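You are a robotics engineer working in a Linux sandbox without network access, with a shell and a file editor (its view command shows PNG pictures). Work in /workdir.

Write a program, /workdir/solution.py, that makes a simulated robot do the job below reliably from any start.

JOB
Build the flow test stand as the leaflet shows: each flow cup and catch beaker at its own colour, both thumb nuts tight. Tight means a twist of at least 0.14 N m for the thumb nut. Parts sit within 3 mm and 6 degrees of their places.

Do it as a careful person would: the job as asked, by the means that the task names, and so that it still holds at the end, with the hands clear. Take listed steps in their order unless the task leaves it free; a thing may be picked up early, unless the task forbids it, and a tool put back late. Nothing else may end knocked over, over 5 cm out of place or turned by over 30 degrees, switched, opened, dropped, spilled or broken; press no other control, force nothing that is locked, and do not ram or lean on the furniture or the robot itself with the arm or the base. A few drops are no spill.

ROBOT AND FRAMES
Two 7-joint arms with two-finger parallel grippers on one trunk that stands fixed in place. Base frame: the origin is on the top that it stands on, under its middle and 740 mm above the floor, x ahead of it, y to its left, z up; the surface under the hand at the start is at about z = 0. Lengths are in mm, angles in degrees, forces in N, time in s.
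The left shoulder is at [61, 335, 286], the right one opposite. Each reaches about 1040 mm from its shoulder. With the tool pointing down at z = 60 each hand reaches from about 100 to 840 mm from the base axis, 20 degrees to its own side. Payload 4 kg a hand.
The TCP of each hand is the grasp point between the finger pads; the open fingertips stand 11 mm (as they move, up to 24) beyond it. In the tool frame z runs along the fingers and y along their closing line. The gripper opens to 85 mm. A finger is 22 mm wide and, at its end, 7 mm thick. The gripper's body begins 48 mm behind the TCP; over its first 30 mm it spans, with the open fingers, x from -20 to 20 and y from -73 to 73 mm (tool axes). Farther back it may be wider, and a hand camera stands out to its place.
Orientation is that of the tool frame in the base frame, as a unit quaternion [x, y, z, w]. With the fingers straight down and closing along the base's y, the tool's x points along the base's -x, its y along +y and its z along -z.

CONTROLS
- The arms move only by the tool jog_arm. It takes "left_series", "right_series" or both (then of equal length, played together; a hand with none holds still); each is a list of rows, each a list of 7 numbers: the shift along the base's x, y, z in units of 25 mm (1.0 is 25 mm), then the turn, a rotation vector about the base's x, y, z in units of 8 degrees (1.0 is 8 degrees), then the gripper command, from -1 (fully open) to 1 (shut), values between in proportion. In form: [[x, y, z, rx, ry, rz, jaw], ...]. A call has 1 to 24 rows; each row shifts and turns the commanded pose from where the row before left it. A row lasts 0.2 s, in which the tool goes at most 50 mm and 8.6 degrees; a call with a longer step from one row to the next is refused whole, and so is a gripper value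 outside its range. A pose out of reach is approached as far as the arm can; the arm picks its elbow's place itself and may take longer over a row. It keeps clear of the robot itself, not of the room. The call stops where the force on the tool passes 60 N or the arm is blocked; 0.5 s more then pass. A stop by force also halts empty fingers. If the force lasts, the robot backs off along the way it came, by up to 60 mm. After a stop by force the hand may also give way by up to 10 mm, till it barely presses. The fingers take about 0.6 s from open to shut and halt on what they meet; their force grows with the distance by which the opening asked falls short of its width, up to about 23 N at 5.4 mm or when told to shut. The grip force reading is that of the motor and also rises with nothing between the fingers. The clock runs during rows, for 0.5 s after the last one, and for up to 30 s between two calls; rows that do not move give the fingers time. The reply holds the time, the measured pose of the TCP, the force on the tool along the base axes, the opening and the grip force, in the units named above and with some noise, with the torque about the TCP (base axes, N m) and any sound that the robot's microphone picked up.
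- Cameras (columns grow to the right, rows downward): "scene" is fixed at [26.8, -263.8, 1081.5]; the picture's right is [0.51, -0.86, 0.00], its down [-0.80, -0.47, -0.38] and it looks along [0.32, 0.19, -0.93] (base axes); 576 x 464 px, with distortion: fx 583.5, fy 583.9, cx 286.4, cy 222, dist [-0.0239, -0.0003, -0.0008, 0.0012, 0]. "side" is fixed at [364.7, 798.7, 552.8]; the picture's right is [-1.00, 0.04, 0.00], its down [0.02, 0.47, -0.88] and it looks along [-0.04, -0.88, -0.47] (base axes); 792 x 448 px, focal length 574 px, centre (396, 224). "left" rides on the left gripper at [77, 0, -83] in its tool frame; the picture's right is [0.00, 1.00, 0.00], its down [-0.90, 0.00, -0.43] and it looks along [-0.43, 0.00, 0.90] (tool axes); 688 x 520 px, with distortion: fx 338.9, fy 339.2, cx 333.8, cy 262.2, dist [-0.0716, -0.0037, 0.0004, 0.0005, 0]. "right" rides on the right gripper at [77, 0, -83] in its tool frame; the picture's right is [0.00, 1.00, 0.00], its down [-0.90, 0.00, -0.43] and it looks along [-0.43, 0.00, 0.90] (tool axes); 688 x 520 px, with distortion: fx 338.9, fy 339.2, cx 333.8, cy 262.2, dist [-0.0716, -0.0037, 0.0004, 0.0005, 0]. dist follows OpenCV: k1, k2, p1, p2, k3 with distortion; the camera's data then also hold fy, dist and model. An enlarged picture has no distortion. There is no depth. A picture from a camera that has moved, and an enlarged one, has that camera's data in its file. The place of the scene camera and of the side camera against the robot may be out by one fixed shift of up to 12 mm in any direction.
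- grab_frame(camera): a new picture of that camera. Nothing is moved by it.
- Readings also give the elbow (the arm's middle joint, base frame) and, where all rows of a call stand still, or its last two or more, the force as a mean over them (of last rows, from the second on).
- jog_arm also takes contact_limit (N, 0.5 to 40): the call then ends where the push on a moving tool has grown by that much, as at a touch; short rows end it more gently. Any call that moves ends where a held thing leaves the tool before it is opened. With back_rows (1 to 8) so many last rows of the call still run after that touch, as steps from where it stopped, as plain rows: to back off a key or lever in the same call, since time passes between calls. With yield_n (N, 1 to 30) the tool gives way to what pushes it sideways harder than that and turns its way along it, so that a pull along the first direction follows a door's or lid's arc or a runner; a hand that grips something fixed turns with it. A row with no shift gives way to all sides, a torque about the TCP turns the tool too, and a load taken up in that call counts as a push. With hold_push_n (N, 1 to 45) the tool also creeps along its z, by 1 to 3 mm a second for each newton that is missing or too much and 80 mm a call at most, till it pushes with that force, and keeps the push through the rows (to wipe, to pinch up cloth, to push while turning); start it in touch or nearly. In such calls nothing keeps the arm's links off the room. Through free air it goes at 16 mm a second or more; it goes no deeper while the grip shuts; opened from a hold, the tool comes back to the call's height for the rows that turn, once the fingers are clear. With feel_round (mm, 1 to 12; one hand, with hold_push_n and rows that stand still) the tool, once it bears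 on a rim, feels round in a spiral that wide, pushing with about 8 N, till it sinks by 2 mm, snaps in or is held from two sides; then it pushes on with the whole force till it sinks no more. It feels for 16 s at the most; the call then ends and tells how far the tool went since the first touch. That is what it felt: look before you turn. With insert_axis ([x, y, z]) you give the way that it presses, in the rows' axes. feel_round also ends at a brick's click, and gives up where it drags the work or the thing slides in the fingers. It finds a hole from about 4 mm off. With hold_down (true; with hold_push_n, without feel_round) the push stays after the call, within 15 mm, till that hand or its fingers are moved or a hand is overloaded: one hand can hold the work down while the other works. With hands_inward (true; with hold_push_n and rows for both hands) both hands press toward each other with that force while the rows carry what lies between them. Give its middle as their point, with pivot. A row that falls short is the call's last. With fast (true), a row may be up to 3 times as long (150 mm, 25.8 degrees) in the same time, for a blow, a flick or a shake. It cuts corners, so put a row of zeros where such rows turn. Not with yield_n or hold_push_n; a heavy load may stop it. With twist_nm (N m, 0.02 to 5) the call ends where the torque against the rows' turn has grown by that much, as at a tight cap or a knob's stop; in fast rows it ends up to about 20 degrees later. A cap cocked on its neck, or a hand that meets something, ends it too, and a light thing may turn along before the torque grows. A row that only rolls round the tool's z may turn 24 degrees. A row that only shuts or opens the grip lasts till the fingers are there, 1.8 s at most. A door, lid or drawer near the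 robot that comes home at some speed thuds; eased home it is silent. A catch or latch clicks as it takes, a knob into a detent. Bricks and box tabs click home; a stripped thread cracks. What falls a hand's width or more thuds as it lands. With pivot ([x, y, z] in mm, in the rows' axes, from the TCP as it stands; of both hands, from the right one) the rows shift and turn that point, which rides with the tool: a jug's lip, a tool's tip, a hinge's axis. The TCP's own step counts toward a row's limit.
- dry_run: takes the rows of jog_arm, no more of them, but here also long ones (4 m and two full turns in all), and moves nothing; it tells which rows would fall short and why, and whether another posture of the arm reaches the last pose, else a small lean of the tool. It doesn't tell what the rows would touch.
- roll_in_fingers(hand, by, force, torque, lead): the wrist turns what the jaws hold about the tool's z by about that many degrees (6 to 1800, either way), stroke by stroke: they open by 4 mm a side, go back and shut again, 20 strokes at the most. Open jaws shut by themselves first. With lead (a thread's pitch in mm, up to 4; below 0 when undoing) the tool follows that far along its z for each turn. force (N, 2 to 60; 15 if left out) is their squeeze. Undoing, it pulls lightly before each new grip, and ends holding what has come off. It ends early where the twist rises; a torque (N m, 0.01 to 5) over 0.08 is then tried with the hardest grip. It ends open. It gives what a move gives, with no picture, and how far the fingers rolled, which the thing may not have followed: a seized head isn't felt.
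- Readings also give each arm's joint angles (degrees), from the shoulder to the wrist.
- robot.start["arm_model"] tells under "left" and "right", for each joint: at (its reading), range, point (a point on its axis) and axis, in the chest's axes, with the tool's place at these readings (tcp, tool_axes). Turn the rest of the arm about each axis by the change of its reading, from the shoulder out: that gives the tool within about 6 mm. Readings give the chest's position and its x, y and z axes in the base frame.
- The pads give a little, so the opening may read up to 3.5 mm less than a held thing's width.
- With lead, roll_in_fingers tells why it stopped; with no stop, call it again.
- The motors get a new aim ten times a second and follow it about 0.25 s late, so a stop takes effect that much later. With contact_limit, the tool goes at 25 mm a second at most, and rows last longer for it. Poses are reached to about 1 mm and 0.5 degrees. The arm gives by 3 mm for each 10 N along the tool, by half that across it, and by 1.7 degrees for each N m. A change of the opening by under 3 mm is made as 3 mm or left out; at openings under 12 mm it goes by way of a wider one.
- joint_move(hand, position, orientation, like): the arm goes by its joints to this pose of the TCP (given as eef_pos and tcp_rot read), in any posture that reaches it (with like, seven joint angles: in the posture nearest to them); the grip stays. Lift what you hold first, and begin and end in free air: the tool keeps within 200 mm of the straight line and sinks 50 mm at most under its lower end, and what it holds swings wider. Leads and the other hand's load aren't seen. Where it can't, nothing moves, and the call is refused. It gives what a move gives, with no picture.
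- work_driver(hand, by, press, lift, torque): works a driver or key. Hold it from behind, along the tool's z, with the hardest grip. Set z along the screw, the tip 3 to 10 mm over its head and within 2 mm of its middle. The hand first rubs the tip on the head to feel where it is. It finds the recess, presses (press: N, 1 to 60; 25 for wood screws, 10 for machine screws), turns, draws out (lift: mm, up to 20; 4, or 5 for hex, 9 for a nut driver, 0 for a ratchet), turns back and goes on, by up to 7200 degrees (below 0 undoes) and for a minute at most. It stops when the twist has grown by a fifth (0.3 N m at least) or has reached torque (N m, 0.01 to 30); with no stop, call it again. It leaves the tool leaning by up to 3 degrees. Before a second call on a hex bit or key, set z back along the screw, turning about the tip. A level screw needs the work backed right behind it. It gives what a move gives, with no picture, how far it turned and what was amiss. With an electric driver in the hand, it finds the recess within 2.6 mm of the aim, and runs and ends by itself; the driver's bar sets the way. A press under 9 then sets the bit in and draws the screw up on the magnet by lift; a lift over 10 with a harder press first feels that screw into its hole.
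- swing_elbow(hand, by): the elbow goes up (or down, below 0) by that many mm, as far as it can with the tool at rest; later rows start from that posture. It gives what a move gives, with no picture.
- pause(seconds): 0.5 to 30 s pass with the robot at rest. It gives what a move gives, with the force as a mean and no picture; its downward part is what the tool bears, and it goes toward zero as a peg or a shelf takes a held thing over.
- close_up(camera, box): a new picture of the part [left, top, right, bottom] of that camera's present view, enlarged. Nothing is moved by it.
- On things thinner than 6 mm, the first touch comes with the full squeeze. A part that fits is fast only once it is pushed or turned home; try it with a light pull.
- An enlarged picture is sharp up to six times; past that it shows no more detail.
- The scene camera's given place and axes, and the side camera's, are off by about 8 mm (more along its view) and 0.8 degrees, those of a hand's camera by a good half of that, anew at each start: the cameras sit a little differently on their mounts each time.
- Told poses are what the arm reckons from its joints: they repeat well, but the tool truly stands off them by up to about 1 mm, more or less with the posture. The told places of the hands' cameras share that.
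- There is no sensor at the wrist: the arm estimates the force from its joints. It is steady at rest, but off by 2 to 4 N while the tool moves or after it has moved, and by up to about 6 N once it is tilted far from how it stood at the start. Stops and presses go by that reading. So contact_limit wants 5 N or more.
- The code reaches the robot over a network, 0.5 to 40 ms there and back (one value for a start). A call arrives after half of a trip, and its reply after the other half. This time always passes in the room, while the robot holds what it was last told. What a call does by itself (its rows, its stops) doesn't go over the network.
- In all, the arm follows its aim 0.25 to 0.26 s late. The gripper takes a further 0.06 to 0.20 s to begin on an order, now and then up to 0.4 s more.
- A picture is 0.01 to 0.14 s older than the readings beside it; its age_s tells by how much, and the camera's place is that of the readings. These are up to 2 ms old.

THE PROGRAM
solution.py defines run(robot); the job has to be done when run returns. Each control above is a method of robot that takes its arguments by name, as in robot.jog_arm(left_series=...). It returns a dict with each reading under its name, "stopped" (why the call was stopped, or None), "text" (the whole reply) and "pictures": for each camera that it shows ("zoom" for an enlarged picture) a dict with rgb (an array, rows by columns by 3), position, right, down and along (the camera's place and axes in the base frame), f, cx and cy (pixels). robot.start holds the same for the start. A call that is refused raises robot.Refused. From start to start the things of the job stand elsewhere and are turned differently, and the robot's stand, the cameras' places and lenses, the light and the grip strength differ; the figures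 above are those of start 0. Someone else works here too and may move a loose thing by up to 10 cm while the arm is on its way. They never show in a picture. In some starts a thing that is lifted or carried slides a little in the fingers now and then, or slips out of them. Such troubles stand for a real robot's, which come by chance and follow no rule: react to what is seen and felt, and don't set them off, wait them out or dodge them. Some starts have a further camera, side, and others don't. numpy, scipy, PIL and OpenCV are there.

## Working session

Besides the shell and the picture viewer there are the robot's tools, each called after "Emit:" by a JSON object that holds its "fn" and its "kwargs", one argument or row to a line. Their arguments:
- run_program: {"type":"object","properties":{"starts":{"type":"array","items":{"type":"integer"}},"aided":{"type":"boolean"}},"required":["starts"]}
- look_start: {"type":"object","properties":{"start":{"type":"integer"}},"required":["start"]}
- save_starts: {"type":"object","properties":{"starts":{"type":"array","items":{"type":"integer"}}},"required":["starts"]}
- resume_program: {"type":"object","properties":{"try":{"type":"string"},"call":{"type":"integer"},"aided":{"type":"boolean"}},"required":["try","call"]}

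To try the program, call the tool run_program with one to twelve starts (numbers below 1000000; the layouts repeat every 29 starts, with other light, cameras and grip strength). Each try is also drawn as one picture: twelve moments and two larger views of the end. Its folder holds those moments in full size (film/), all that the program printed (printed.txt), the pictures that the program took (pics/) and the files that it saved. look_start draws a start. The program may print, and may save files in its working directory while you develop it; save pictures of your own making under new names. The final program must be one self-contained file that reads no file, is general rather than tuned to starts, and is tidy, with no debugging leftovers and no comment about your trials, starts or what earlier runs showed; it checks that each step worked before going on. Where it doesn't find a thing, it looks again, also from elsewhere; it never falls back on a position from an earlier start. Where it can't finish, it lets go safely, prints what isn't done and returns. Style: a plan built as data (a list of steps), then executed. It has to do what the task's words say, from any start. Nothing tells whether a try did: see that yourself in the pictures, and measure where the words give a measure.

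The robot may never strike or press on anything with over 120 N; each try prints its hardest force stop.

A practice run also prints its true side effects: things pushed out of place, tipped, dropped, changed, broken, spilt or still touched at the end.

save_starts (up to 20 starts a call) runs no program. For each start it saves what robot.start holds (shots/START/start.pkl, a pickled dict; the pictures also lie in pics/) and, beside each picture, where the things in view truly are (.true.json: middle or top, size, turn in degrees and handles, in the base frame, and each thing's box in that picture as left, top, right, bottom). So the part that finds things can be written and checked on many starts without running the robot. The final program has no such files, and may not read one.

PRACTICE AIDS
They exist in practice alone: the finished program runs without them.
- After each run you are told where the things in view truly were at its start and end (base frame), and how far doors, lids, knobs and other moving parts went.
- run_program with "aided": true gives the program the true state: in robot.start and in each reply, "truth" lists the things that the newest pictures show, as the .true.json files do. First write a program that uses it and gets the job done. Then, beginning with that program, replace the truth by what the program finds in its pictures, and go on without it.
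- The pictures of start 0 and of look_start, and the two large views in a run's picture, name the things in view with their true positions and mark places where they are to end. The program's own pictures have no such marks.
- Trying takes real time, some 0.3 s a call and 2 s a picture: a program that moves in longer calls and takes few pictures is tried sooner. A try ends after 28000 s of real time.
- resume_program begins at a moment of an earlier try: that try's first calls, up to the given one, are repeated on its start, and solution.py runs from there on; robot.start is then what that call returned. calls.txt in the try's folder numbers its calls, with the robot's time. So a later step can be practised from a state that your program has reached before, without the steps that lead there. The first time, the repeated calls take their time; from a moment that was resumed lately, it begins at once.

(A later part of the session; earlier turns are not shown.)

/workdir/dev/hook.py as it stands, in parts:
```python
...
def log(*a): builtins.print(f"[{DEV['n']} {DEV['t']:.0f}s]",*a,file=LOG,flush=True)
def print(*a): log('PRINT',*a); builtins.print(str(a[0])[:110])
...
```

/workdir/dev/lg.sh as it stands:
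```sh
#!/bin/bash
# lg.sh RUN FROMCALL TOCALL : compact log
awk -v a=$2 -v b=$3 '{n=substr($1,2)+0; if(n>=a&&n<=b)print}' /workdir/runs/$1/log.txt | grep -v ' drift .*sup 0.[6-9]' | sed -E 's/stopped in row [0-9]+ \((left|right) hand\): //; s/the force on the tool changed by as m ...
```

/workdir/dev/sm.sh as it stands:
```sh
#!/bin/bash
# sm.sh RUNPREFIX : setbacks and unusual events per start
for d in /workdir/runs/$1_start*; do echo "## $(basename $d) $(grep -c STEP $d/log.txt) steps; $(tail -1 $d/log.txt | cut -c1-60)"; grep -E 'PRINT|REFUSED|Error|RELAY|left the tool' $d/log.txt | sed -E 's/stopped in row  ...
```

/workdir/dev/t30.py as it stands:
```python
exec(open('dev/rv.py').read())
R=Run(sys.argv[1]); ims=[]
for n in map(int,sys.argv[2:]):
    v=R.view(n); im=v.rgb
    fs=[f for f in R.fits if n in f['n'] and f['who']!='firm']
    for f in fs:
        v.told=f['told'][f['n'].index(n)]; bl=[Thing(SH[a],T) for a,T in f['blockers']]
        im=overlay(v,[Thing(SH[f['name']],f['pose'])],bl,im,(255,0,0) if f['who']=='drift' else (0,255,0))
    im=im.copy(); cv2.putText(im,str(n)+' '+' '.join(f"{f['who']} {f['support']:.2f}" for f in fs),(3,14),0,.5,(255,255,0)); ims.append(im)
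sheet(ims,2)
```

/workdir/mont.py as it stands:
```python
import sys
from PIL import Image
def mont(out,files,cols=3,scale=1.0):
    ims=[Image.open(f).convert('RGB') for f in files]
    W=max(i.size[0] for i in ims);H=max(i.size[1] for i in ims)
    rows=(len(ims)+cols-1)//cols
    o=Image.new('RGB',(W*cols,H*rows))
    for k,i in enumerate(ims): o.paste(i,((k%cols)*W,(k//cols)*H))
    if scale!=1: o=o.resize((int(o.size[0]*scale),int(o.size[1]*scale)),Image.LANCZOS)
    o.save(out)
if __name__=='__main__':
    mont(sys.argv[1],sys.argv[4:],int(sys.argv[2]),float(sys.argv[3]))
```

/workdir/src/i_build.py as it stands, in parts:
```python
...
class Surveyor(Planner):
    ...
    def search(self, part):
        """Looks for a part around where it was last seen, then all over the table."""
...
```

Emit:
{"fn": "run_program", "kwargs": {
  "starts": [61,62,63,65,67,69,71]
}}

```text
start 61: the program ran to its end; ended at 1899 s after 781 calls; force stops 0; side effects: none; picture: runs/021_start61/film.png
truly, at the start (base frame, mm): stand leg middle [505.0, -348.0, 66.0], turned -54.0 degrees; stand leg middle [548.0, -510.0, 8.0], turned 111.0 degrees; cup bridge middle [493.0, 10.0, 23.0], turned -90.0 degrees; catch beaker middle [386.0, -251.0, 30.0], turned -68.0 degrees; flow cup middle [335.0, 245.0, 39.0], turned -90.0 degrees; cup plunger middle [324.0, 352.0, 24.0], turned -38.0 degrees; catch beaker middle [188.0, -128.0, 26.0], turned 105.0 degrees; flow cup middle [487.0, 245.0, 39.0], turned -90.0 degrees; cup plunger middle [222.0, 204.0, 24.0], turned 46.0 degrees; catch beaker middle [454.0, -213.0, 30.0], turned 114.0 degrees; flow cup middle [173.0, 323.0, 28.0], turned 23.0 degrees; cup plunger middle [408.0, 371.0, 24.0], turned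 -76.0 degrees; catch beaker middle [319.0, -227.0, 30.0], turned 93.0 degrees; flow cup middle [411.0, 245.0, 39.0], turned -90.0 degrees; cup plunger middle [537.0, 338.0, 24.0], turned -124.0 degrees; ruled plate middle [373.0, -380.0, 44.0], turned 0.0 degrees
truly, at the end (base frame, mm): stand leg middle [348.0, 152.0, 80.0], turned 89.0 degrees; stand leg middle [348.0, -132.0, 80.0], turned 90.0 degrees; cup bridge middle [349.0, 11.0, 119.0], turned -90.0 degrees; catch beaker middle [349.0, 97.0, 44.0], turned -82.0 degrees; flow cup middle [349.0, 97.0, 121.0], turned -101.0 degrees; cup plunger middle [348.0, 39.0, 146.0], turned -136.0 degrees; catch beaker middle [348.0, 39.0, 44.0], turned -45.0 degrees; flow cup middle [348.0, 39.0, 121.0], turned -87.0 degrees; cup plunger middle [350.0, -19.0, 146.0], turned -146.0 degrees; catch beaker middle [349.0, -19.0, 44.0], turned 143.0 degrees; flow cup middle [350.0, -19.0, 121.0], turned 23.0 degrees; cup plunger middle [349.0, 97.0, 146.0], turned -135.0 degrees; catch beaker middle [349.0, -77.0, 44.0], turned 145.0 degrees; flow cup middle [350.0, -76.0, 121.0], turned -104.0 degrees; cup plunger middle [350.0, -76.0, 146.0], turned -30.0 degrees; ruled plate middle [393.0, 10.0, 58.0], turned 90.0 degrees
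The stand is built.

start 62: the program ran to its end; ended at 2213 s after 851 calls; force stops 0; side effects: none; picture: runs/021_start62/film.png
truly, at the start (base frame, mm): stand leg middle [609.0, -298.0, 11.0], turned -90.0 degrees; stand leg middle [530.0, -446.0, 66.0], turned 2.0 degrees; cup bridge middle [493.0, -90.0, 23.0], turned -90.0 degrees; catch beaker middle [411.0, -325.0, 30.0], turned -90.0 degrees; flow cup middle [335.0, 145.0, 39.0], turned -90.0 degrees; cup plunger middle [133.0, 327.0, 15.0], turned 134.0 degrees; catch beaker middle [204.0, -257.0, 30.0], turned -16.0 degrees; flow cup middle [487.0, 145.0, 39.0], turned -90.0 degrees; cup plunger middle [217.0, 272.0, 24.0], turned 80.0 degrees; catch beaker middle [487.0, -325.0, 30.0], turned -90.0 degrees; flow cup middle [259.0, 145.0, 39.0], turned -90.0 degrees; cup plunger middle [358.0, 312.0, 24.0], turned -179.0 degrees; catch beaker middle [335.0, -325.0, 30.0], turned -90.0 degrees; flow cup middle [420.0, 190.0, 37.0], turned -174.0 degrees; cup plunger middle [395.0, 263.0, 24.0], turned -21.0 degrees; ruled plate middle [373.0, -480.0, 44.0], turned 0.0 degrees
truly, at the end (base frame, mm): stand leg middle [348.0, -232.0, 80.0], turned -90.0 degrees; stand leg middle [348.0, 52.0, 80.0], turned 89.0 degrees; cup bridge middle [348.0, -90.0, 119.0], turned -90.0 degrees; catch beaker middle [348.0, -3.0, 44.0], turned -41.0 degrees; flow cup middle [348.0, -4.0, 121.0], turned -104.0 degrees; cup plunger middle [133.0, 327.0, 15.0], turned 134.0 degrees; catch beaker middle [349.0, -62.0, 44.0], turned -10.0 degrees; flow cup middle [348.0, -61.0, 121.0], turned -99.0 degrees; cup plunger middle [217.0, 271.0, 24.0], turned 80.0 degrees; catch beaker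 middle [348.0, -119.0, 44.0], turned -38.0 degrees; flow cup middle [349.0, -118.0, 121.0], turned -125.0 degrees; cup plunger middle [348.0, -4.0, 146.0], turned 180.0 degrees; catch beaker middle [348.0, -177.0, 44.0], turned -72.0 degrees; flow cup middle [349.0, -177.0, 121.0], turned 164.0 degrees; cup plunger middle [395.0, 263.0, 24.0], turned -19.0 degrees; ruled plate middle [393.0, -90.0, 58.0], turned 90.0 degrees
left thumb nut onto its stud: the thumb nut slipped out of the fingers
plunger into the green cup: the plunger is not where it was
plunger into the green cup: the plunger is not where it was
plunger into the green cup: the plunger is not where it was
plunger into the green cup: the plunger is not where it was
plunger into the green cup: the plunger is not where it was
plunger into the green cup: the plunger is not where it was
plunger into the green cup: the plunger is not where it was
plunger into the green cup: the plunger is not where it was
plunger into the green cup: the plunger is not where it was
plunger into the green cup: the plunger is not where it was
plunger into the green cup: the plunger is not where it was
plunger into the green cup: the plunger is not where it was
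Not done: plunger into the green cup; plunger upright in the green cup; plunger into the orange cup; plunger u

start 63: the program ran to its end; ended at 2061 s after 867 calls; force stops 0; side effects: none; picture: runs/021_start63/film.png
truly, at the start (base frame, mm): stand leg middle [405.0, -392.0, 66.0], turned -143.0 degrees; stand leg middle [289.0, -552.0, 8.0], turned -179.0 degrees; cup bridge middle [493.0, -40.0, 23.0], turned -90.0 degrees; catch beaker middle [404.0, -305.0, 30.0], turned 85.0 degrees; flow cup middle [335.0, 195.0, 39.0], turned -90.0 degrees; cup plunger middle [151.0, 194.0, 37.0], turned 64.0 degrees; catch beaker middle [226.0, -253.0, 30.0], turned -131.0 degrees; flow cup middle [487.0, 195.0, 39.0], turned -90.0 degrees; cup plunger middle [289.0, 266.0, 24.0], turned 136.0 degrees; catch beaker middle [498.0, -322.0, 30.0], turned -55.0 degrees; flow cup middle [259.0, 195.0, 39.0], turned -90.0 degrees; cup plunger middle [488.0, 380.0, 24.0], turned -55.0 degrees; catch beaker middle [313.0, -255.0, 30.0], turned -95.0 degrees; flow cup middle [411.0, 195.0, 39.0], turned -90.0 degrees; cup plunger middle [526.0, 290.0, 24.0], turned 33.0 degrees; ruled plate middle [373.0, -430.0, 44.0], turned 0.0 degrees
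truly, at the end (base frame, mm): stand leg middle [348.0, 102.0, 80.0], turned -90.0 degrees; stand leg middle [348.0, -181.0, 80.0], turned -90.0 degrees; cup bridge middle [349.0, -40.0, 119.0], turned -90.0 degrees; catch beaker middle [348.0, 47.0, 44.0], turned -156.0 degrees; flow cup middle [349.0, 48.0, 121.0], turned -106.0 degrees; cup plunger middle [349.0, 48.0, 146.0], turned 22.0 degrees; catch beaker middle [349.0, -11.0, 44.0], turned -116.0 degrees; flow cup middle [348.0, -10.0, 121.0], turned -137.0 degrees; cup plunger middle [348.0, -128.0, 146.0], turned -60.0 degrees; catch beaker middle [348.0, -69.0, 44.0], turned -30.0 degrees; flow cup middle [349.0, -69.0, 121.0], turned -124.0 degrees; cup plunger middle [347.0, -9.0, 146.0], turned -134.0 degrees; catch beaker middle [349.0, -127.0, 44.0], turned -21.0 degrees; flow cup middle [348.0, -127.0, 121.0], turned -101.0 degrees; cup plunger middle [349.0, -69.0, 146.0], turned -144.0 degrees; ruled plate middle [393.0, -39.0, 58.0], turned 90.0 degrees
right leg into its socket: the fingers met something on their way in
right leg into its socket: the leg slipped out of the fingers
right thumb nut tight: the nut does not come down tight
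plunger into the orange cup: the right arm has no free way
The stand is built.

start 65: the program ran to its end; ended at 1798 s after 784 calls; force stops 0; side effects: none; picture: runs/021_start65/film.png
truly, at the start (base frame, mm): stand leg middle [290.0, -469.0, 66.0], turned -176.0 degrees; stand leg middle [334.0, -465.0, 66.0], turned 43.0 degrees; cup bridge middle [443.0, -40.0, 23.0], turned -90.0 degrees; catch beaker middle [369.0, -293.0, 30.0], turned -91.0 degrees; flow cup middle [285.0, 195.0, 39.0], turned -90.0 degrees; cup plunger middle [194.0, 344.0, 24.0], turned 88.0 degrees; catch beaker middle [188.0, -348.0, 30.0], turned 12.0 degrees; flow cup middle [437.0, 195.0, 39.0], turned -90.0 degrees; cup plunger middle [244.0, 275.0, 24.0], turned -151.0 degrees; catch beaker middle [461.0, -301.0, 30.0], turned 32.0 degrees; flow cup middle [209.0, 195.0, 39.0], turned -90.0 degrees; cup plunger middle [433.0, 344.0, 24.0], turned 34.0 degrees; catch beaker middle [266.0, -287.0, 30.0], turned 21.0 degrees; flow cup middle [361.0, 195.0, 39.0], turned -90.0 degrees; cup plunger middle [350.0, 379.0, 23.0], turned 165.0 degrees; ruled plate middle [323.0, -430.0, 44.0], turned 0.0 degrees
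truly, at the end (base frame, mm): stand leg middle [299.0, -182.0, 80.0], turned -90.0 degrees; stand leg middle [298.0, 102.0, 80.0], turned 90.0 degrees; cup bridge middle [299.0, -40.0, 119.0], turned -90.0 degrees; catch beaker middle [299.0, 47.0, 44.0], turned -46.0 degrees; flow cup middle [300.0, 48.0, 121.0], turned -90.0 degrees; cup plunger middle [298.0, -68.0, 146.0], turned -135.0 degrees; catch beaker middle [299.0, -10.0, 44.0], turned 51.0 degrees; flow cup middle [299.0, -11.0, 121.0], turned -71.0 degrees; cup plunger middle [300.0, -127.0, 146.0], turned -47.0 degrees; catch beaker middle [298.0, -69.0, 44.0], turned 91.0 degrees; flow cup middle [298.0, -68.0, 121.0], turned -93.0 degrees; cup plunger middle [299.0, -11.0, 146.0], turned -136.0 degrees; catch beaker middle [299.0, -127.0, 44.0], turned -36.0 degrees; flow cup middle [300.0, -127.0, 121.0], turned -73.0 degrees; cup plunger middle [300.0, 48.0, 146.0], turned -60.0 degrees; ruled plate middle [343.0, -39.0, 58.0], turned 90.0 degrees
right thumb nut tight: the nut does not come down tight
The stand is built.

start 67: the program ran to its end; ended at 1951 s after 780 calls; force stops 0; side effects: none; picture: runs/021_start67/film.png
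truly, at the start (base frame, mm): stand leg middle [418.0, -455.0, 66.0], turned 81.0 degrees; stand leg middle [373.0, -603.0, 8.0], turned -164.0 degrees; cup bridge middle [443.0, -90.0, 23.0], turned -90.0 degrees; catch beaker middle [367.0, -347.0, 30.0], turned -104.0 degrees; flow cup middle [285.0, 145.0, 39.0], turned -90.0 degrees; cup plunger middle [137.0, 27.0, 37.0], turned 134.0 degrees; catch beaker middle [124.0, -258.0, 18.0], turned -102.0 degrees; flow cup middle [466.0, 186.0, 31.0], turned -71.0 degrees; cup plunger middle [168.0, 311.0, 24.0], turned 172.0 degrees; catch beaker middle [471.0, -342.0, 30.0], turned 149.0 degrees; flow cup middle [125.0, 122.0, 28.0], turned -129.0 degrees; cup plunger middle [445.0, 321.0, 24.0], turned -102.0 degrees; catch beaker middle [245.0, -338.0, 30.0], turned -122.0 degrees; flow cup middle [309.0, 195.0, 31.0], turned -27.0 degrees; cup plunger middle [329.0, 299.0, 24.0], turned 126.0 degrees; ruled plate middle [323.0, -480.0, 44.0], turned 0.0 degrees
truly, at the end (base frame, mm): stand leg middle [298.0, 52.0, 80.0], turned 90.0 degrees; stand leg middle [299.0, -231.0, 80.0], turned 90.0 degrees; cup bridge middle [299.0, -90.0, 119.0], turned -90.0 degrees; catch beaker middle [299.0, -3.0, 44.0], turned 12.0 degrees; flow cup middle [298.0, -2.0, 121.0], turned -102.0 degrees; cup plunger middle [298.0, -2.0, 146.0], turned 92.0 degrees; catch beaker middle [299.0, -61.0, 44.0], turned 10.0 degrees; flow cup middle [300.0, -60.0, 121.0], turned -27.0 degrees; cup plunger middle [299.0, -60.0, 146.0], turned -61.0 degrees; catch beaker middle [299.0, -119.0, 44.0], turned -102.0 degrees; flow cup middle [298.0, -118.0, 121.0], turned 171.0 degrees; cup plunger middle [299.0, -176.0, 146.0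], turned 10.0 degrees; catch beaker middle [299.0, -177.0, 44.0], turned 168.0 degrees; flow cup middle [299.0, -176.0, 121.0], turned -57.0 degrees; cup plunger middle [298.0, -118.0, 146.0], turned -75.0 degrees; ruled plate middle [343.0, -90.0, 58.0], turned 90.0 degrees
plunger into the green cup: the plunger slipped out of the fingers
The stand is built.

start 69: the program ran to its end; ended at 1985 s after 905 calls; force stops 0; side effects: none; picture: runs/021_start69/film.png
truly, at the start (base frame, mm): stand leg middle [536.0, -201.0, 66.0], turned 13.0 degrees; stand leg middle [532.0, -258.0, 66.0], turned -128.0 degrees; cup bridge middle [493.0, 60.0, 23.0], turned -90.0 degrees; catch beaker middle [383.0, -185.0, 30.0], turned 96.0 degrees; flow cup middle [335.0, 295.0, 39.0], turned -90.0 degrees; cup plunger middle [301.0, 381.0, 24.0], turned 163.0 degrees; catch beaker middle [240.0, -223.0, 30.0], turned -48.0 degrees; flow cup middle [487.0, 295.0, 39.0], turned -90.0 degrees; cup plunger middle [180.0, 217.0, 37.0], turned -113.0 degrees; catch beaker middle [483.0, -207.0, 30.0], turned -1.0 degrees; flow cup middle [160.0, 305.0, 28.0], turned -120.0 degrees; cup plunger middle [527.0, 366.0, 24.0], turned -156.0 degrees; catch beaker middle [317.0, -175.0, 30.0], turned -13.0 degrees; flow cup middle [411.0, 295.0, 39.0], turned -90.0 degrees; cup plunger middle [342.0, 605.0, 15.0], turned 85.0 degrees; ruled plate middle [373.0, -330.0, 44.0], turned 0.0 degrees
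truly, at the end (base frame, mm): stand leg middle [348.0, 202.0, 80.0], turned 90.0 degrees; stand leg middle [348.0, -82.0, 80.0], turned -90.0 degrees; cup bridge middle [349.0, 59.0, 119.0], turned -90.0 degrees; catch beaker middle [348.0, 147.0, 44.0], turned 137.0 degrees; flow cup middle [349.0, 147.0, 121.0], turned -101.0 degrees; cup plunger middle [349.0, 31.0, 146.0], turned -167.0 degrees; catch beaker middle [348.0, 89.0, 44.0], turned 20.0 degrees; flow cup middle [350.0, 89.0, 121.0], turned -124.0 degrees; cup plunger middle [349.0, 147.0, 146.0], turned -129.0 degrees; catch beaker middle [348.0, 31.0, 44.0], turned 42.0 degrees; flow cup middle [348.0, 32.0, 121.0], turned -108.0 degrees; cup plunger middle [349.0, -28.0, 146.0], turned 122.0 degrees; catch beaker middle [349.0, -27.0, 44.0], turned -60.0 degrees; flow cup middle [350.0, -28.0, 121.0], turned -133.0 degrees; cup plunger middle [349.0, 89.0, 146.0], turned -135.0 degrees; ruled plate middle [393.0, 59.0, 58.0], turned 90.0 degrees
last look at the whole stand: out of place: sand timer
sand timer into the right front ring: the sand timer is not where it was
The stand is built.

start 71: the program ran to its end; ended at 2004 s after 874 calls; force stops 0; side effects: none; picture: runs/021_start71/film.png
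truly, at the start (base frame, mm): stand leg middle [441.0, -414.0, 66.0], turned 46.0 degrees; stand leg middle [535.0, -289.0, 66.0], turned -94.0 degrees; cup bridge middle [493.0, 10.0, 23.0], turned -90.0 degrees; catch beaker middle [394.0, -236.0, 30.0], turned -40.0 degrees; flow cup middle [335.0, 245.0, 39.0], turned -90.0 degrees; cup plunger middle [159.0, 111.0, 37.0], turned 118.0 degrees; catch beaker middle [168.0, -110.0, 18.0], turned 79.0 degrees; flow cup middle [487.0, 245.0, 39.0], turned -90.0 degrees; cup plunger middle [170.0, 341.0, 37.0], turned 160.0 degrees; catch beaker middle [487.0, -225.0, 30.0], turned -90.0 degrees; flow cup middle [207.0, 208.0, 37.0], turned 22.0 degrees; cup plunger middle [507.0, 310.0, 24.0], turned 158.0 degrees; catch beaker middle [283.0, -236.0, 30.0], turned 107.0 degrees; flow cup middle [411.0, 245.0, 39.0], turned -90.0 degrees; cup plunger middle [380.0, 426.0, 24.0], turned 14.0 degrees; ruled plate middle [373.0, -380.0, 44.0], turned 0.0 degrees
truly, at the end (base frame, mm): stand leg middle [348.0, -132.0, 80.0], turned 89.0 degrees; stand leg middle [348.0, 152.0, 80.0], turned -90.0 degrees; cup bridge middle [349.0, 10.0, 119.0], turned -90.0 degrees; catch beaker middle [349.0, 97.0, 44.0], turned -20.0 degrees; flow cup middle [348.0, 97.0, 121.0], turned -90.0 degrees; cup plunger middle [348.0, 97.0, 146.0], turned 93.0 degrees; catch beaker middle [348.0, 40.0, 44.0], turned -64.0 degrees; flow cup middle [350.0, 39.0, 121.0], turned -95.0 degrees; cup plunger middle [349.0, 39.0, 146.0], turned 172.0 degrees; catch beaker middle [349.0, -19.0, 44.0], turned -54.0 degrees; flow cup middle [348.0, -19.0, 121.0], turned 5.0 degrees; cup plunger middle [349.0, -77.0, 146.0], turned -73.0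 degrees; catch beaker middle [349.0, -77.0, 44.0], turned 168.0 degrees; flow cup middle [349.0, -77.0, 121.0], turned -83.0 degrees; cup plunger middle [347.0, -19.0, 146.0], turned -130.0 degrees; ruled plate middle [393.0, 10.0, 58.0], turned 90.0 degrees
right thumb nut tight: the nut does not come down tight
blue cup into the bridge: the flow cup is caught on something
The stand is built.
```

```bash
cd /workdir; bash dev/sm.sh 021 150 22
```

```text
## 021_start61 27 steps; [781 1899s] CPU 234.347373251
[507 1326s] plan 16.8s left RELAY cost 8.0 at [-23.4 342.4 24.5] tilt 98 to [ 61.4 397.1 40.3]
[585 1474s] plan 44.7s right RELAY cost 9.0 at [-126.5 193.9 24.7] tilt 99 to [-175.7 140. 27.9]
[655 1642s] plan 23.5s left RELAY cost 6.4 at [190.4 327.5 24.4] tilt 98 to [140. 40.2 35.4]
[781 1899s] The stand is built.
## 021_start62 31 steps; [851 2213s] CPU 259.201795333
[297 598s] plan 4.7s right RELAY cost 8.3 at [ 293.4 -260.2 8.1] tilt 90 to [ 110.8 -499.9 25.3]
[389 784s] joint_move STOP stopped (left hand): the held thing left the tool [-1.5, 0.2, 1.1] [ -83.7 -171.5 147.5]
[389 784s] left thumb nut onto its stud: the thumb nut slipped out of the fingers
[451 1083s] plan 8.6s right RELAY cost 12.1 at [ -63. -178.7 16.6] tilt 180 to [ -24.7 -240. 35.7]
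[672 1746s] plunger into the green cup: the plunger is not where it was
[688 1789s] plunger into the green cup: the plunger is not where it was
[704 1831s] plunger into the green cup: the plunger is not where it was
[720 1872s] plunger into the green cup: the plunger is not where it was
[736 1914s] plunger into the green cup: the plunger is not where it was
[752 1955s] plunger into the green cup: the plunger is not where it was
[768 1996s] plunger into the green cup: the plunger is not where it was
[784 2037s] plunger into the green cup: the plunger is not where it was
[800 2079s] plunger into the green cup: the plunger is not where it was
[816 2121s] plunger into the green cup: the plunger is not where it was
[832 2163s] plunger into the green cup: the plunger is not where it was
[848 2206s] plunger into the green cup: the plunger is not where it was
[851 2213s] Not done: plunger into the green cup; plunger upright in the green cup; plunger into the orange cup; plunger upright in the orange cup; pl
## 021_start63 31 steps; [862 2061s] CPU 237.676470779
[273 549s] right leg into its socket: the fingers met something on their way in
[298 614s] jog_arm STOP the held thing left the tool [0.7, -0.9, 0.1] [ -68.5 -522. 96.6]
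[298 614s] right leg into its socket: the leg slipped out of the fingers
[316 654s] plan 36.2s right RELAY cost 11.7 at [ -63.6 -520. 10.8] tilt 90 to [ 150.5 -500. 26.6]
[460 1288s] right thumb nut tight: the nut does not come down tight
[665 1664s] plan 13.7s left RELAY cost 8.1 at [178.9 330.7 24.4] tilt 99 to [106.6 386.6 40.9]
[696 1744s] REFUSED joint_move it found no way there; nothing moved
[696 1744s] REFUSED joint_move it found no way there; nothing moved
[696 1744s] REFUSED joint_move it found no way there; nothing moved
[696 1744s] REFUSED joint_move it found no way there; nothing moved
[696 1744s] REFUSED joint_move it found no way there; nothing moved
[696 1744s] plunger into the orange cup: the right arm has no free way
[740 1825s] plan 15.5s right RELAY cost 14.8 at [-59.3 306. 24.8] tilt 99 to [-222.9 -48.7 31.9]
[862 2061s] The stand is built.
## 021_start65 28 steps; [784 1798s] CPU 224.749507725
[73 162s] plan 2.1s right RELAY cost 1.1 at [ 36.1 -425.5 66. ] tilt 0 to [ 160. -500. 96.2]
[414 1078s] right thumb nut tight: the nut does not come down tight
[622 1459s] plan 20.9s right RELAY cost 7.7 at [-105.2 384. 24.7] tilt 98 to [-197.3 182.7 30.3]
[675 1576s] plan 56.6s right RELAY cost 10.5 at [-53.6 313.9 24.4] tilt 99 to [-84.8 350.8 42.1]
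[784 1798s] The stand is built.
## 021_start67 28 steps; [780 1951s] CPU 272.583397593
[121 267s] plan 34.6s left RELAY cost 8.4 at [-174.7 -168.9 19.2] tilt 87 to [ 23. -240. 43.3]
[129 313s] plan 32.8s left RELAY cost 8.6 at [-173.4 -168.2 19.1] tilt 87 to [ 28. -228. 43.3]
[248 560s] plan 14.7s right RELAY cost 8.6 at [ 75. -513.3 8.3] tilt 90 to [ 160. -527.2 25.3]
[552 1493s] jog_arm STOP the held thing left the tool [0.6, 1.8, -0.8] [109.2 418.2 72.4]
[552 1493s] plunger into the green cup: the plunger slipped out of the fingers
[661 1708s] plan 22.0s left RELAY cost 8.1 at [125.3 362. 24.6] tilt 99 to [140. 32.9 40.5]
[780 1951s] The stand is built.
## 021_start69 30 steps; [905 1985s] CPU 218.142792087
[676 1502s] plan 18.3s left RELAY cost 7.9 at [178.8 305.6 24.5] tilt 98 to [140. 35.6 36.2]
[813 1789s] last look at the whole stand: out of place: sand timer
[817 1803s] sand timer into the right front ring: the sand timer is not where it was
[831 1825s] plan 46.7s left RELAY cost 10.6 at [ -42.5 -123.7 41.1] tilt 95 to [ 106. -234. 38.3]
[905 1985s] The stand is built.
## 021_start71 29 steps; [874 2004s] CPU 202.370564748
[399 1070s] right thumb nut tight: the nut does not come down tight
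[494 1278s] jog_arm STOP the held thing left the tool [-1.1, -0.9, -0.7] [ 63.7 236. 110.1]
[494 1278s] blue cup into the bridge: the flow cup is caught on something
[618 1492s] plan 28.8s left RELAY cost 7.4 at [ 30.4 416. 24.6] tilt 99 to [ 20. 500.2 30.4]
[698 1656s] plan 17.1s left RELAY cost 8.3 at [158.2 298.3 25.3] tilt 99 to [240. 337. 28.3]
[720 1719s] plan 20.0s left RELAY cost 5.8 at [239.8 296.6 12.2] tilt 102 to [240. 359.8 30.4]
[874 2004s] The stand is built.
```

```bash
cd /workdir && bash dev/lg.sh 021_start62 660 705 200 | grep -v -E 'firm|drift|against'; ls runs/021_start62/c06[78]*
```

```text
[662 1708s] sits_at plunger 1v sup 0.83 n 94 [-0.7 -1.8 -0.6 -0.6 -0.2 -0.]
[662 1708s] sits_at plunger 1v sup 0.83 n 94 [-0.7 -1.8 -0.6 -0.6 -0.2 -0.]
[662 1708s] ==== STEP plunger into the green cup rss 251 cpu 161
[662 1708s] plan 6.5s left direct cost 7.7 at [-216.9 414.6 13.6] tilt 98 slant 53/45 w 18 open 32.0 way 2 to [-12.5 16.5 185.8]
[667 1728s] reached False 32.5
[667 1728s] plan 5.6s left direct cost 11.0 at [47.7 351.4 24.8] tilt 98 slant 38/60 w 18 open 40.0 way 1 to [16. 38.3 181.1]
[672 1746s] PRINT plunger into the green cup: the plunger is not where it was
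[673 1749s] ==== STEP plunger into the green cup rss 251 cpu 174
[685 1774s] found 4v 3s gr plun [47, 352, 25] t101
[685 1774s] plan 8.4s left direct cost 12.7 at [46.6 352.3 24.9] tilt 101 slant 41/60 w 18 open 40.0 way 1 to [-15.8 20. 181.1]
[688 1789s] PRINT plunger into the green cup: the plunger is not where it was
[689 1792s] ==== STEP plunger into the green cup rss 251 cpu 183
[701 1816s] found 4v 2s gr plun [47, 352, 25] t101
[701 1816s] plan 7.5s left direct cost 16.0 at [46.6 352.2 24.9] tilt 101 slant 41/60 w 18 open 40.0 way 1 to [0.1 47.4 181.1]
[704 1831s] PRINT plunger into the green cup: the plunger is not where it was
[705 1833s] ==== STEP plunger into the green cup rss 251 cpu 190
runs/021_start62/c0672_158.jpg
runs/021_start62/c0672_159.jpg
runs/021_start62/c0688_160.jpg
runs/021_start62/c0688_161.jpg
```

```bash
cd /workdir && for r in 63:440:475 65:395:430 71:380:415; do IFS=: read s a b <<< $r; echo "## $s"; bash dev/lg.sh 021_start$s $a $b 190 | grep -E 'roll|PRINT|STEP|genexpr|listcomp|find_nut|STOP'; done
```

```text
## 63
[447 1081s] ==== STEP right thumb nut tight rss 248 cpu 140
[451 1085s] find_nut nut 1v sup 0.43 n 85 [-0.9 -0.6 -0.2 0. -0. 0.]
[451 1085s] find_nut nut 1v sup 0.43 n 85 [-0.8 0.3 1.1 -0. -0. -0.]
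[451 1085s] find_nut nut 1v sup 0.90 n 85 [-1.2 -0.1 1.6 -0. -0. 0.]
[455 1151s] roll_in_fingers None 900.0 [347.8, -180.7, 160.8] 39.6 156.2 [-2.6, -2.9, -1.5]
[456 1224s] roll_in_fingers None 910.0 [347.8, -180.9, 158.9] 40.0 164.8 [-1.8, -1.8, -1.6]
[457 1275s] roll_in_fingers the twist at the wrist rose to the torque asked for 406.0 [348.1, -180.7, 157.9] 39.1 11.2 [-2.6, -1.3, 0.2]
[458 1286s] roll_in_fingers the twist at the wrist rose to the torque asked for 2.0 [348.3, -180.8, 157.9] 38.4 15.8 [-2.1, -1.5, 0.3]
[460 1288s] find_nut nut 1v sup 0.89 n 85 [-1.3 0.7 2.5 -0. -0. 0.]
[460 1288s] find_nut nut 1v sup 0.97 n 85 [-1.4 0.2 0.6 -0. -0. 0.]
[460 1288s] find_nut nut 1v sup 0.96 n 85 [-1.2 -0.4 -2.3 -0. -0. -0.]
[460 1288s] PRINT right thumb nut tight: the nut does not come down tight
[460 1288s] ==== STEP right thumb nut tight rss 248 cpu 141
[464 1291s] find_nut nut 1v sup 0.96 n 85 [-1.2 0.7 3. -0. -0. -0.]
[464 1291s] find_nut nut 1v sup 0.95 n 85 [-1. 0.1 0.6 -0. -0. -0.]
[464 1291s] find_nut nut 1v sup 0.95 n 85 [-0.8 -0.4 -2.2 -0. -0. -0.]
[467 1306s] roll_in_fingers the twist at the wrist rose to the torque asked for 2.0 [348.3, -183.6, 160.7] 39.1 24.6 [-1.9, -2.8, -0.4]
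[468 1317s] roll_in_fingers the twist at the wrist rose to the torque asked for 1.0 [348.0, -183.8, 160.7] 38.4 27.8 [-1.7, -2.0, -0.5]
[470 1319s] find_nut nut 1v sup 0.98 n 85 [-1.5 0.5 3. 0. -0. 0.]
[470 1319s] find_nut nut 1v sup 0.98 n 85 [-1.5 -0.1 0.3 -0. -0. 0.]
[470 1319s] find_nut nut 1v sup 0.97 n 85 [-1.5 -0.6 -2.6 -0. -0. -0.]
[470 1319s] ==== STEP purple cup into the bridge rss 248 cpu 141
## 65
[398 874s] ==== STEP right thumb nut tight rss 248 cpu 85
[402 878s] find_nut nut 1v sup 0.43 n 86 [0. -0.7 -1.2 0. -0. 0.]
[402 878s] find_nut nut 1v sup 0.74 n 86 [-0.7 0.5 1.9 -0. -0. -0.]
[402 878s] find_nut nut 1v sup 0.88 n 86 [-0.2 -0.5 1.4 0. 0. -0.]
[406 944s] roll_in_fingers None 910.0 [298.8, -180.8, 162.4] 38.1 158.8 [0.0, -0.3, 0.7]
[407 1016s] roll_in_fingers None 900.0 [297.4, -180.8, 160.4] 38.1 157.8 [1.2, -0.9, -1.1]
[408 1069s] roll_in_fingers the grip shut on nothing 424.0 [299.3, -181.3, 162.7] 0.0 16.9 [0.5, -0.6, 1.7]
[409 1070s] roll_in_fingers the grip shut on nothing 0.0 [299.3, -181.2, 162.7] 0.0 16.9 [0.5, -0.6, 1.6]
[410 1072s] roll_in_fingers the jaws are shut, and hold nothing 0.0 [299.3, -181.2, 162.7] 0.0 16.9 [0.5, -0.5, 1.5]
[411 1074s] roll_in_fingers the jaws are shut, and hold nothing 0.0 [299.3, -181.2, 162.7] 0.0 16.9 [0.4, -0.5, 1.5]
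[412 1076s] roll_in_fingers the jaws are shut, and hold nothing 0.0 [299.3, -181.2, 162.7] 0.0 16.9 [0.6, -0.4, 1.5]
[414 1078s] find_nut nut 1v sup 0.86 n 85 [-0.5 0.2 1.4 -0. -0. 0.]
[414 1078s] find_nut nut 1v sup 0.94 n 85 [-0.6 -0.7 0.2 0. -0. 0.]
[414 1078s] find_nut nut 1v sup 0.94 n 85 [-0.6 -1.3 -2.5 0. -0. 0.]
[414 1078s] PRINT right thumb nut tight: the nut does not come down tight
[414 1078s] ==== STEP right thumb nut tight rss 248 cpu 85
[418 1081s] find_nut nut 1v sup 0.89 n 85 [-0.5 0.2 1.5 -0. -0. 0.]
[418 1081s] find_nut nut 1v sup 0.95 n 85 [-0.6 -0.7 0.3 0. -0. -0.]
[418 1081s] find_nut nut 1v sup 0.95 n 85 [-0.6 -1.3 -2.5 0. -0. -0.]
[421 1096s] roll_in_fingers the twist at the wrist rose to the torque asked for 17.0 [298.6, -182.3, 159.4] 40.0 41.2 [1.1, -0.6, 0.2]
[422 1108s] roll_in_fingers the twist at the wrist rose to the torque asked for 1.0 [297.9, -182.3, 159.4] 38.1 43.4 [0.6, -0.4, 0.4]
[424 1109s] find_nut nut 1v sup 0.91 n 86 [-0.7 0.3 1.7 0. -0. 0.]
[424 1109s] find_nut nut 1v sup 0.93 n 86 [-1.2 -0.4 -0.3 0. -0. 0.]
[424 1109s] find_nut nut 1v sup 0.93 n 86 [-1.5 -1. -3. -0. -0. 0.]
[424 1109s] ==== STEP purple cup into the bridge rss 248 cpu 86
## 71
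[384 916s] ==== STEP right thumb nut tight rss 251 cpu 83
[388 919s] find_nut nut 1v sup 0.60 n 85 [0.6 0.4 -0.8 -0. -0. -0.]
[388 919s] find_nut nut 1v sup 0.89 n 85 [0.5 -0.4 2.5 -0. -0. -0.]
[388 919s] find_nut nut 1v sup 0.90 n 85 [0.5 0.4 0.4 -0. -0. -0.]
[391 986s] roll_in_fingers None 1030.0 [348.5, -129.7, 161.8] 39.1 134.9 [-0.8, 0.0, 3.8]
[392 1058s] roll_in_fingers the grip shut on nothing 750.0 [349.2, -129.5, 163.6] 0.0 6.7 [-0.3, -1.0, 2.4]
[393 1060s] roll_in_fingers the jaws are shut, and hold nothing 0.0 [349.2, -129.6, 163.6] 0.0 6.7 [-0.4, -1.0, 2.3]
[394 1062s] roll_in_fingers the jaws are shut, and hold nothing 0.0 [349.2, -129.6, 163.6] 0.0 6.7 [-0.3, -1.1, 2.3]
[395 1064s] roll_in_fingers the jaws are shut, and hold nothing 0.0 [349.2, -129.6, 163.6] 0.0 6.7 [-0.3, -1.2, 2.3]
[396 1066s] roll_in_fingers the jaws are shut, and hold nothing 0.0 [349.2, -129.6, 163.6] 0.0 6.7 [-0.3, -1.1, 2.3]
[397 1068s] roll_in_fingers the jaws are shut, and hold nothing 0.0 [349.2, -129.6, 163.6] 0.0 6.7 [-0.3, -1.1, 2.4]
[399 1070s] find_nut nut 1v sup 0.86 n 85 [0.2 0.1 0.9 -0. -0. 0.]
[399 1070s] find_nut nut 1v sup 0.94 n 85 [0.5 -1. 0.1 0. 0. 0.]
[399 1070s] find_nut nut 1v sup 0.42 n 85 [-0.1 0. 0.4 0. 0. -0.]
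[399 1070s] PRINT right thumb nut tight: the nut does not come down tight
[399 1070s] ==== STEP right thumb nut tight rss 251 cpu 84
[403 1073s] find_nut nut 1v sup 0.85 n 85 [0.2 -0.2 0.8 -0. 0. -0.]
[403 1073s] find_nut nut 1v sup 0.93 n 85 [0.7 -0.8 -0.1 0. 0. 0.]
[403 1073s] find_nut nut 1v sup 0.44 n 85 [0.1 0. 0.4 -0. 0. -0.]
[407 1120s] roll_in_fingers the twist at the wrist rose to the torque asked for 500.0 [349.0, -130.5, 157.8] 39.1 79.6 [0.0, -3.2, 3.2]
[408 1131s] roll_in_fingers the twist at the wrist rose to the torque asked for 2.0 [349.3, -130.4, 157.8] 38.4 81.6 [0.4, -1.6, 4.2]
[410 1133s] find_nut nut 1v sup 0.84 n 85 [0. -0.7 0.8 0. -0. -0.]
[410 1133s] find_nut nut 1v sup 0.92 n 85 [-0.2 -0.7 -0.9 -0. 0. 0.]
[410 1133s] find_nut nut 1v sup 0.59 n 85 [0.1 0.2 1. 0. 0. -0.]
[410 1133s] ==== STEP purple cup into the bridge rss 251 cpu 84
```

```bash
cd /workdir && for d in runs/018_start* runs/021_start*; do python3 - $d <<'EOF'
import sys,re
d=sys.argv[1]; out=[]; cur=None
mv={int(l.split()[0]):l for l in open(d+'/moves.txt')}
for l in open(d+'/log.txt'):
    n=int(re.match(r'\[(\d+)',l).group(1)) if l[0]=='[' and l[1].isdigit() else 0
    if 'STEP' in l: 
        if cur: out.append(cur)
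        cur=None
    m=re.search(r'roll_in_fingers .*? ([\d.]+) \[([-\d.]+), ([-\d.]+), ([-\d.]+)\]',l)
    if m:
        if not cur: cur=[re.search(r'\[[-\d.]+, [-\d.]+, ([-\d.]+)\]',mv[n-1]).group(1)+':']
        cur.append(f"{float(m.group(1)):.0f}@{m.group(4)}")
print(d[5:],' | '.join(' '.join(c[:6]) for c in out))
EOF
done
```

```text
018_start29 164.5: 970@161.9 900@159.4 373@157.7 45@158.6 | 164.6: 970@162.7 720@161.3 553@159.8 2@159.7 | 157.6: 21@157.5 2@157.6
018_start30 163.4: 910@160.3 900@158.4 439@158.1 2@158.3 | 163.3: 870@160.7 900@159.3 490@158.9 1@158.9
018_start32 163.0: 930@161.4 900@158.5 439@156.9 2@157.0 | 164.4: 880@162.7 900@159.4 464@158.4 2@158.4
018_start33 
018_start34 163.8: 900@160.4 900@158.7 490@156.9 1@156.9 | 164.9: 840@162.1 900@160.3 474@159.5 2@159.3
018_start35 164.0: 870@161.4 900@159.4 516@159.0 1@158.8 | 163.0: 820@161.5 900@158.2 516@156.9 2@156.9
018_start36 164.4: 910@161.2 900@159.4 465@158.2 2@158.4 | 162.8: 1030@160.5 920@158.3 310@157.5 2@157.5
021_start61 163.3: 840@160.3 900@157.2 516@155.0 2@155.1 | 164.6: 790@161.5 900@158.0 553@155.2 2@155.2
021_start62 163.4: 880@158.2 900@153.7 490@151.3 2@151.0 | 162.4: 930@158.7 730@155.6 579@152.0 1@151.9
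021_start63 163.3: 1030@160.1 900@158.4 328@157.5 2@157.3 | 164.1: 900@160.8 910@158.9 406@157.9 2@157.9 | 160.1: 2@160.7 1@160.7
021_start65 164.0: 1030@161.1 750@160.1 490@159.8 1@159.8 | 164.7: 910@162.4 900@160.4 424@162.7 0@162.7 0@162.7 | 159.1: 17@159.4 1@159.4
021_start67 163.3: 850@161.4 900@159.2 516@159.0 1@159.4 | 164.5: 890@163.2 720@161.5 618@159.7 2@159.8
021_start69 163.5: 940@160.7 900@158.2 399@157.3 2@157.2 | 165.6: 830@162.8 900@161.1 516@159.6 1@159.5
021_start71 161.1: 820@159.9 900@158.9 515@158.4 1@158.3 | 163.9: 1030@161.8 750@163.6 0@163.6 0@163.6 0@163.6 | 158.4: 500@157.8 2@157.8
```

```bash
cd /workdir && python3 mont.py m0.png 4 1 runs/021_start62/c0672_158.jpg runs/021_start62/c0672_159.jpg runs/021_start62/c0688_160.jpg runs/021_start62/c0688_161.jpg; python3 dev/t30.py 021_start62 672 688; cp m0.png m1.png;  grep -E '^\[(672|688|667) ' runs/021_start62/log.txt | cut -c1-150
```

```text
[667 1728s]     confirm plunger 1v sup 0.58 n 211 [ 0.5  0.1 -0.   0.   0.   0.3]
[667 1728s]     confirm plunger 1v sup 0.72 n 210 [ 0.  0. -0.  0. -0.  0.]
[667 1728s] reached False 32.5
[667 1728s] plan 5.6s left direct cost 11.0 at [ 47.7 351.4  24.8] tilt 98 slant 38/60 w 18 open 40.0 way 1 to [ 16.   38.3 181.1]
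[672 1746s]     confirm plunger 1v sup 0.00 n 0 [0. 0. 0. 0. 0. 0.]
[672 1746s]     confirm plunger 1v sup 0.00 n 0 [0. 0. 0. 0. 0. 0.]
[672 1746s] PRINT plunger into the green cup: the plunger is not where it was
[688 1789s]     confirm plunger 1v sup 0.00 n 0 [0. 0. 0. 0. 0. 0.]
[688 1789s]     confirm plunger 1v sup 0.00 n 0 [0. 0. 0. 0. 0. 0.]
[688 1789s] PRINT plunger into the green cup: the plunger is not where it was
```

View /workdir/m1.png

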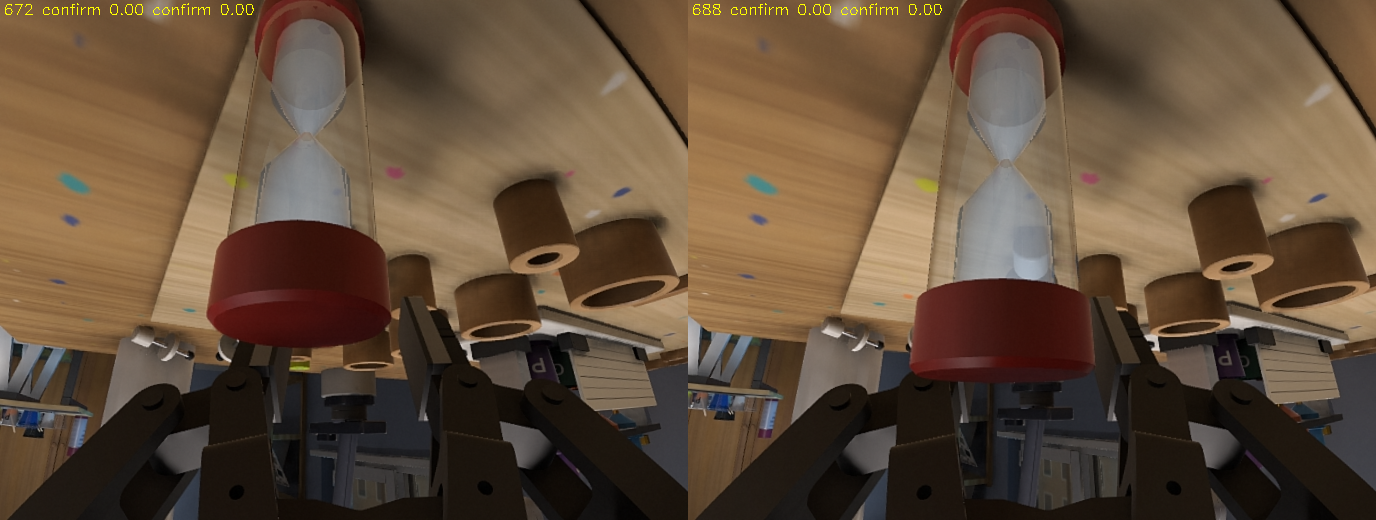

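```bash
cd /workdir && bash dev/lg.sh 021_start69 745 835 170 | grep -v -E 'firm|drift|against|sits_at (leg|beak|cup|plu|nut|bri|pla)'; echo; bash dev/lg.sh 021_start63 262 300 170 | grep -v -E ' firm|drift|against'
```

```text
[747 1654s] slid timer 1v sup 0.96 n 50 [-0.7 0.1 1.2 0. 0.1 0.]
[747 1654s] gauge misfit 15.0 [-0.6 0.3 15. -0.1 0. 0.]
[750 1659s] jog_arm STOP contact [-76.5 -149.2 115.7]
[750 1659s] lowered 2.2 off [-0.11 -0.08]
[751 1676s] jog_arm None None [272.2, -89.2, 115.6] 25.6 -146.0 [-1.8, -0.6, 8.8]
[752 1676s] slid timer 1v sup 0.98 n 73 [-1.3 0.1 2.6 0. 0.3 0.]
[752 1676s] gauge misfit 1.1 [0.5 0.4 -0.7 -0.2 0.1 0.]
[756 1681s] sits_at timer 1v sup 0.76 n 88 [-0.5 -0.5 -0. -0.9 0. 0.]
[756 1681s] ==== STEP level into the left front ring rss 390 cpu 156
[756 1681s] plan 2.5s right direct cost 4.2 at [-133.9 321.9 17.1] tilt 0 slant 15/15 w 29.5 open 51.5 way 1 to [-66.5 144.1 58.1]
[772 1715s] reached True 29.6
[775 1725s] slid level 1v sup 0.97 n 85 [-1.7 -0.3 1.1 0. -1.8 -0.]
[775 1725s] gauge misfit 48.4 [0.9 -0.5 48. -1. -1. -0.]
[777 1726s] slid level 1v sup 0.94 n 84 [0.4 0.1 -0.2 -0. 0.6 0.]
[777 1726s] gauge misfit 10.9 [0. 0.3 10.8 0.2 0.2 0.]
[779 1730s] lowered 1.3 off [-0.16 -0.03]
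[780 1730s] slid level 1v sup 0.95 n 85 [0.5 -0.2 -0.3 -0. 0.8 0.]
[780 1730s] gauge misfit 1.4 [-0.1 -0. 1.3 -0.4 0.1 0.]
[784 1734s] sits_at level 1v sup 0.96 n 90 [-0.2 0.3 1. 0.3 -0.1 -0.]
[784 1734s] ==== STEP last look at the whole stand rss 390 cpu 160
[789 1744s] side view True 0.4s [108.9 -195.1 227.3] [5.5 27.8 0.2 115.6 -56.2 66. 12.7]
[790 1744s] sits_at timer 1v sup 0.28 n 99 [-0.3 -0.5 0.2 0.1 0.3 0.]
[790 1744s] sits_at level 1v sup 0.00 n 0 [0. 0. 0. 0. 0. 0.]
[797 1758s] side view True 0.2s [-178.2 -95.6 179.2] [65.4 43.4 -21.5 92.7 38.5 83.5 77.6]
[798 1758s] sits_at timer 1v sup 0.32 n 170 [-0.7 0.3 0.3 0. 3.1 0.]
[798 1758s] sits_at level 1v sup 0.74 n 88 [-0.5 -0.1 0.2 1.8 -1.1 -0.]
[805 1774s] side view True 0.1s [-172.6 -102.4 223.9] [73.7 25.7 -0.8 109.8 28.5 60.3 109.8]
[806 1774s] sits_at timer 1v sup 0.42 n 184 [-0.8 0.6 -0.4 -0.8 0.9 -0.]
[812 1789s] side view True 0.1s [-179. -142.3 224.5] [74.4 25.6 -3. 104.3 30.1 49.3 82.9]
[813 1789s] sits_at timer 1v sup 0.41 n 184 [-0.8 -0.5 -0. -0.6 0.9 -0.]
[813 1789s] PRINT last look at the whole stand: out of place: sand timer
[814 1792s] ==== STEP sand timer into the right front ring rss 390 cpu 162
[814 1792s] plan 0.1s left direct cost 0.2 at [-64.4 -142. 60.5] tilt 0 slant 0/0 w 26 open 48.0 way 1 to [-64.4 -142. 110.7]
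[817 1803s] PRINT sand timer into the right front ring: the sand timer is not where it was
[818 1806s] ==== STEP sand timer into the right front ring rss 390 cpu 163
[831 1825s] found 4v 1s re time [-42, -124, 41] t95
[831 1825s] plan 46.7s left RELAY cost 10.6 at [-42.5 -123.7 41.1] tilt 95 slant 25/30 w 23.6 open 37.6 way 2 to [106. -234. 38.3]

[264 526s] confirm leg 1v sup 0.91 n 201 [0.2 0.1 -0. -0.1 0. -0.]
[264 526s] reached False 62.3
[264 526s] plan 1.0s right direct cost 8.7 at [-58.2 -512. 8.5] tilt 90 slant 0/90 w 40 open 62.0 way 1 to [0. -159.3 120.]
[268 542s] confirm leg 1v sup 0.68 n 155 [-0.4 -0.3 0. 0. 0. -0.1]
[268 542s] confirm leg 1v sup 0.94 n 155 [0. -0. -0. 0. -0. 0.]
[270 546s] jog_arm STOP the arm was blocked (forearm on something outside); the commanded pose is now t [1.0, -1.1, -0.8] [-86.4 -539.9 54.9]
[272 548s] jog_arm STOP the arm was blocked (forearm on something outside); the commanded pose is now t [-0.1, -1.8, -1.1] [-88.9 -540.4 53.9]
[273 549s] jog_arm STOP the arm was blocked [-0.9, -1.8, -0.5] [-87.9 -539.5 39.2]
[273 549s] PRINT right leg into its socket: the fingers met something on their way in
[277 558s] side view True 0.1s [93.4 -126.5 153.] [0.8 36.5 0.1 121.6 -59.1 59.8 27.8]
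[278 558s] sits_at plate 1v sup 0.95 n 305 [-0.2 0.5 1. -0.4 -0.3 -0.]
[278 558s] sits_at beaker 1v sup 0.86 n 128 [-0.4 -0.4 -0. -0.1 -0.3 0.]
[278 558s] sits_at beaker 1v sup 0.80 n 126 [0.5 0.6 -0.2 -0.5 0.5 -0.]
[278 558s] sits_at beaker 1v sup 0.74 n 142 [0.1 0.4 0.1 -1. -0.3 -0.]
[278 558s] sits_at beaker 1v sup 0.86 n 147 [-0.9 0.1 0.4 -1.4 -0.2 -0.]
[278 558s] sits_at leg 1v sup 0.75 n 170 [-0. 0.3 0.6 1.1 0. -0.1]
[278 558s] ==== STEP right leg into its socket rss 248 cpu 84
[290 589s] found 4v 2s gr leg [-59, -512, 10] t90
[290 589s] plan 3.6s right direct cost 9.3 at [-59.3 -512.1 9.9] tilt 90 slant 3/90 w 40 open 62.0 way 1 to [0. -159.3 94.5]
[294 605s] confirm leg 1v sup 0.88 n 202 [0. -0.4 0. 0. -0. -0.2]
[298 614s] jog_arm STOP the held thing left the tool [0.7, -0.9, 0.1] [-68.5 -522. 96.6]
[298 614s] PRINT right leg into its socket: the leg slipped out of the fingers
```

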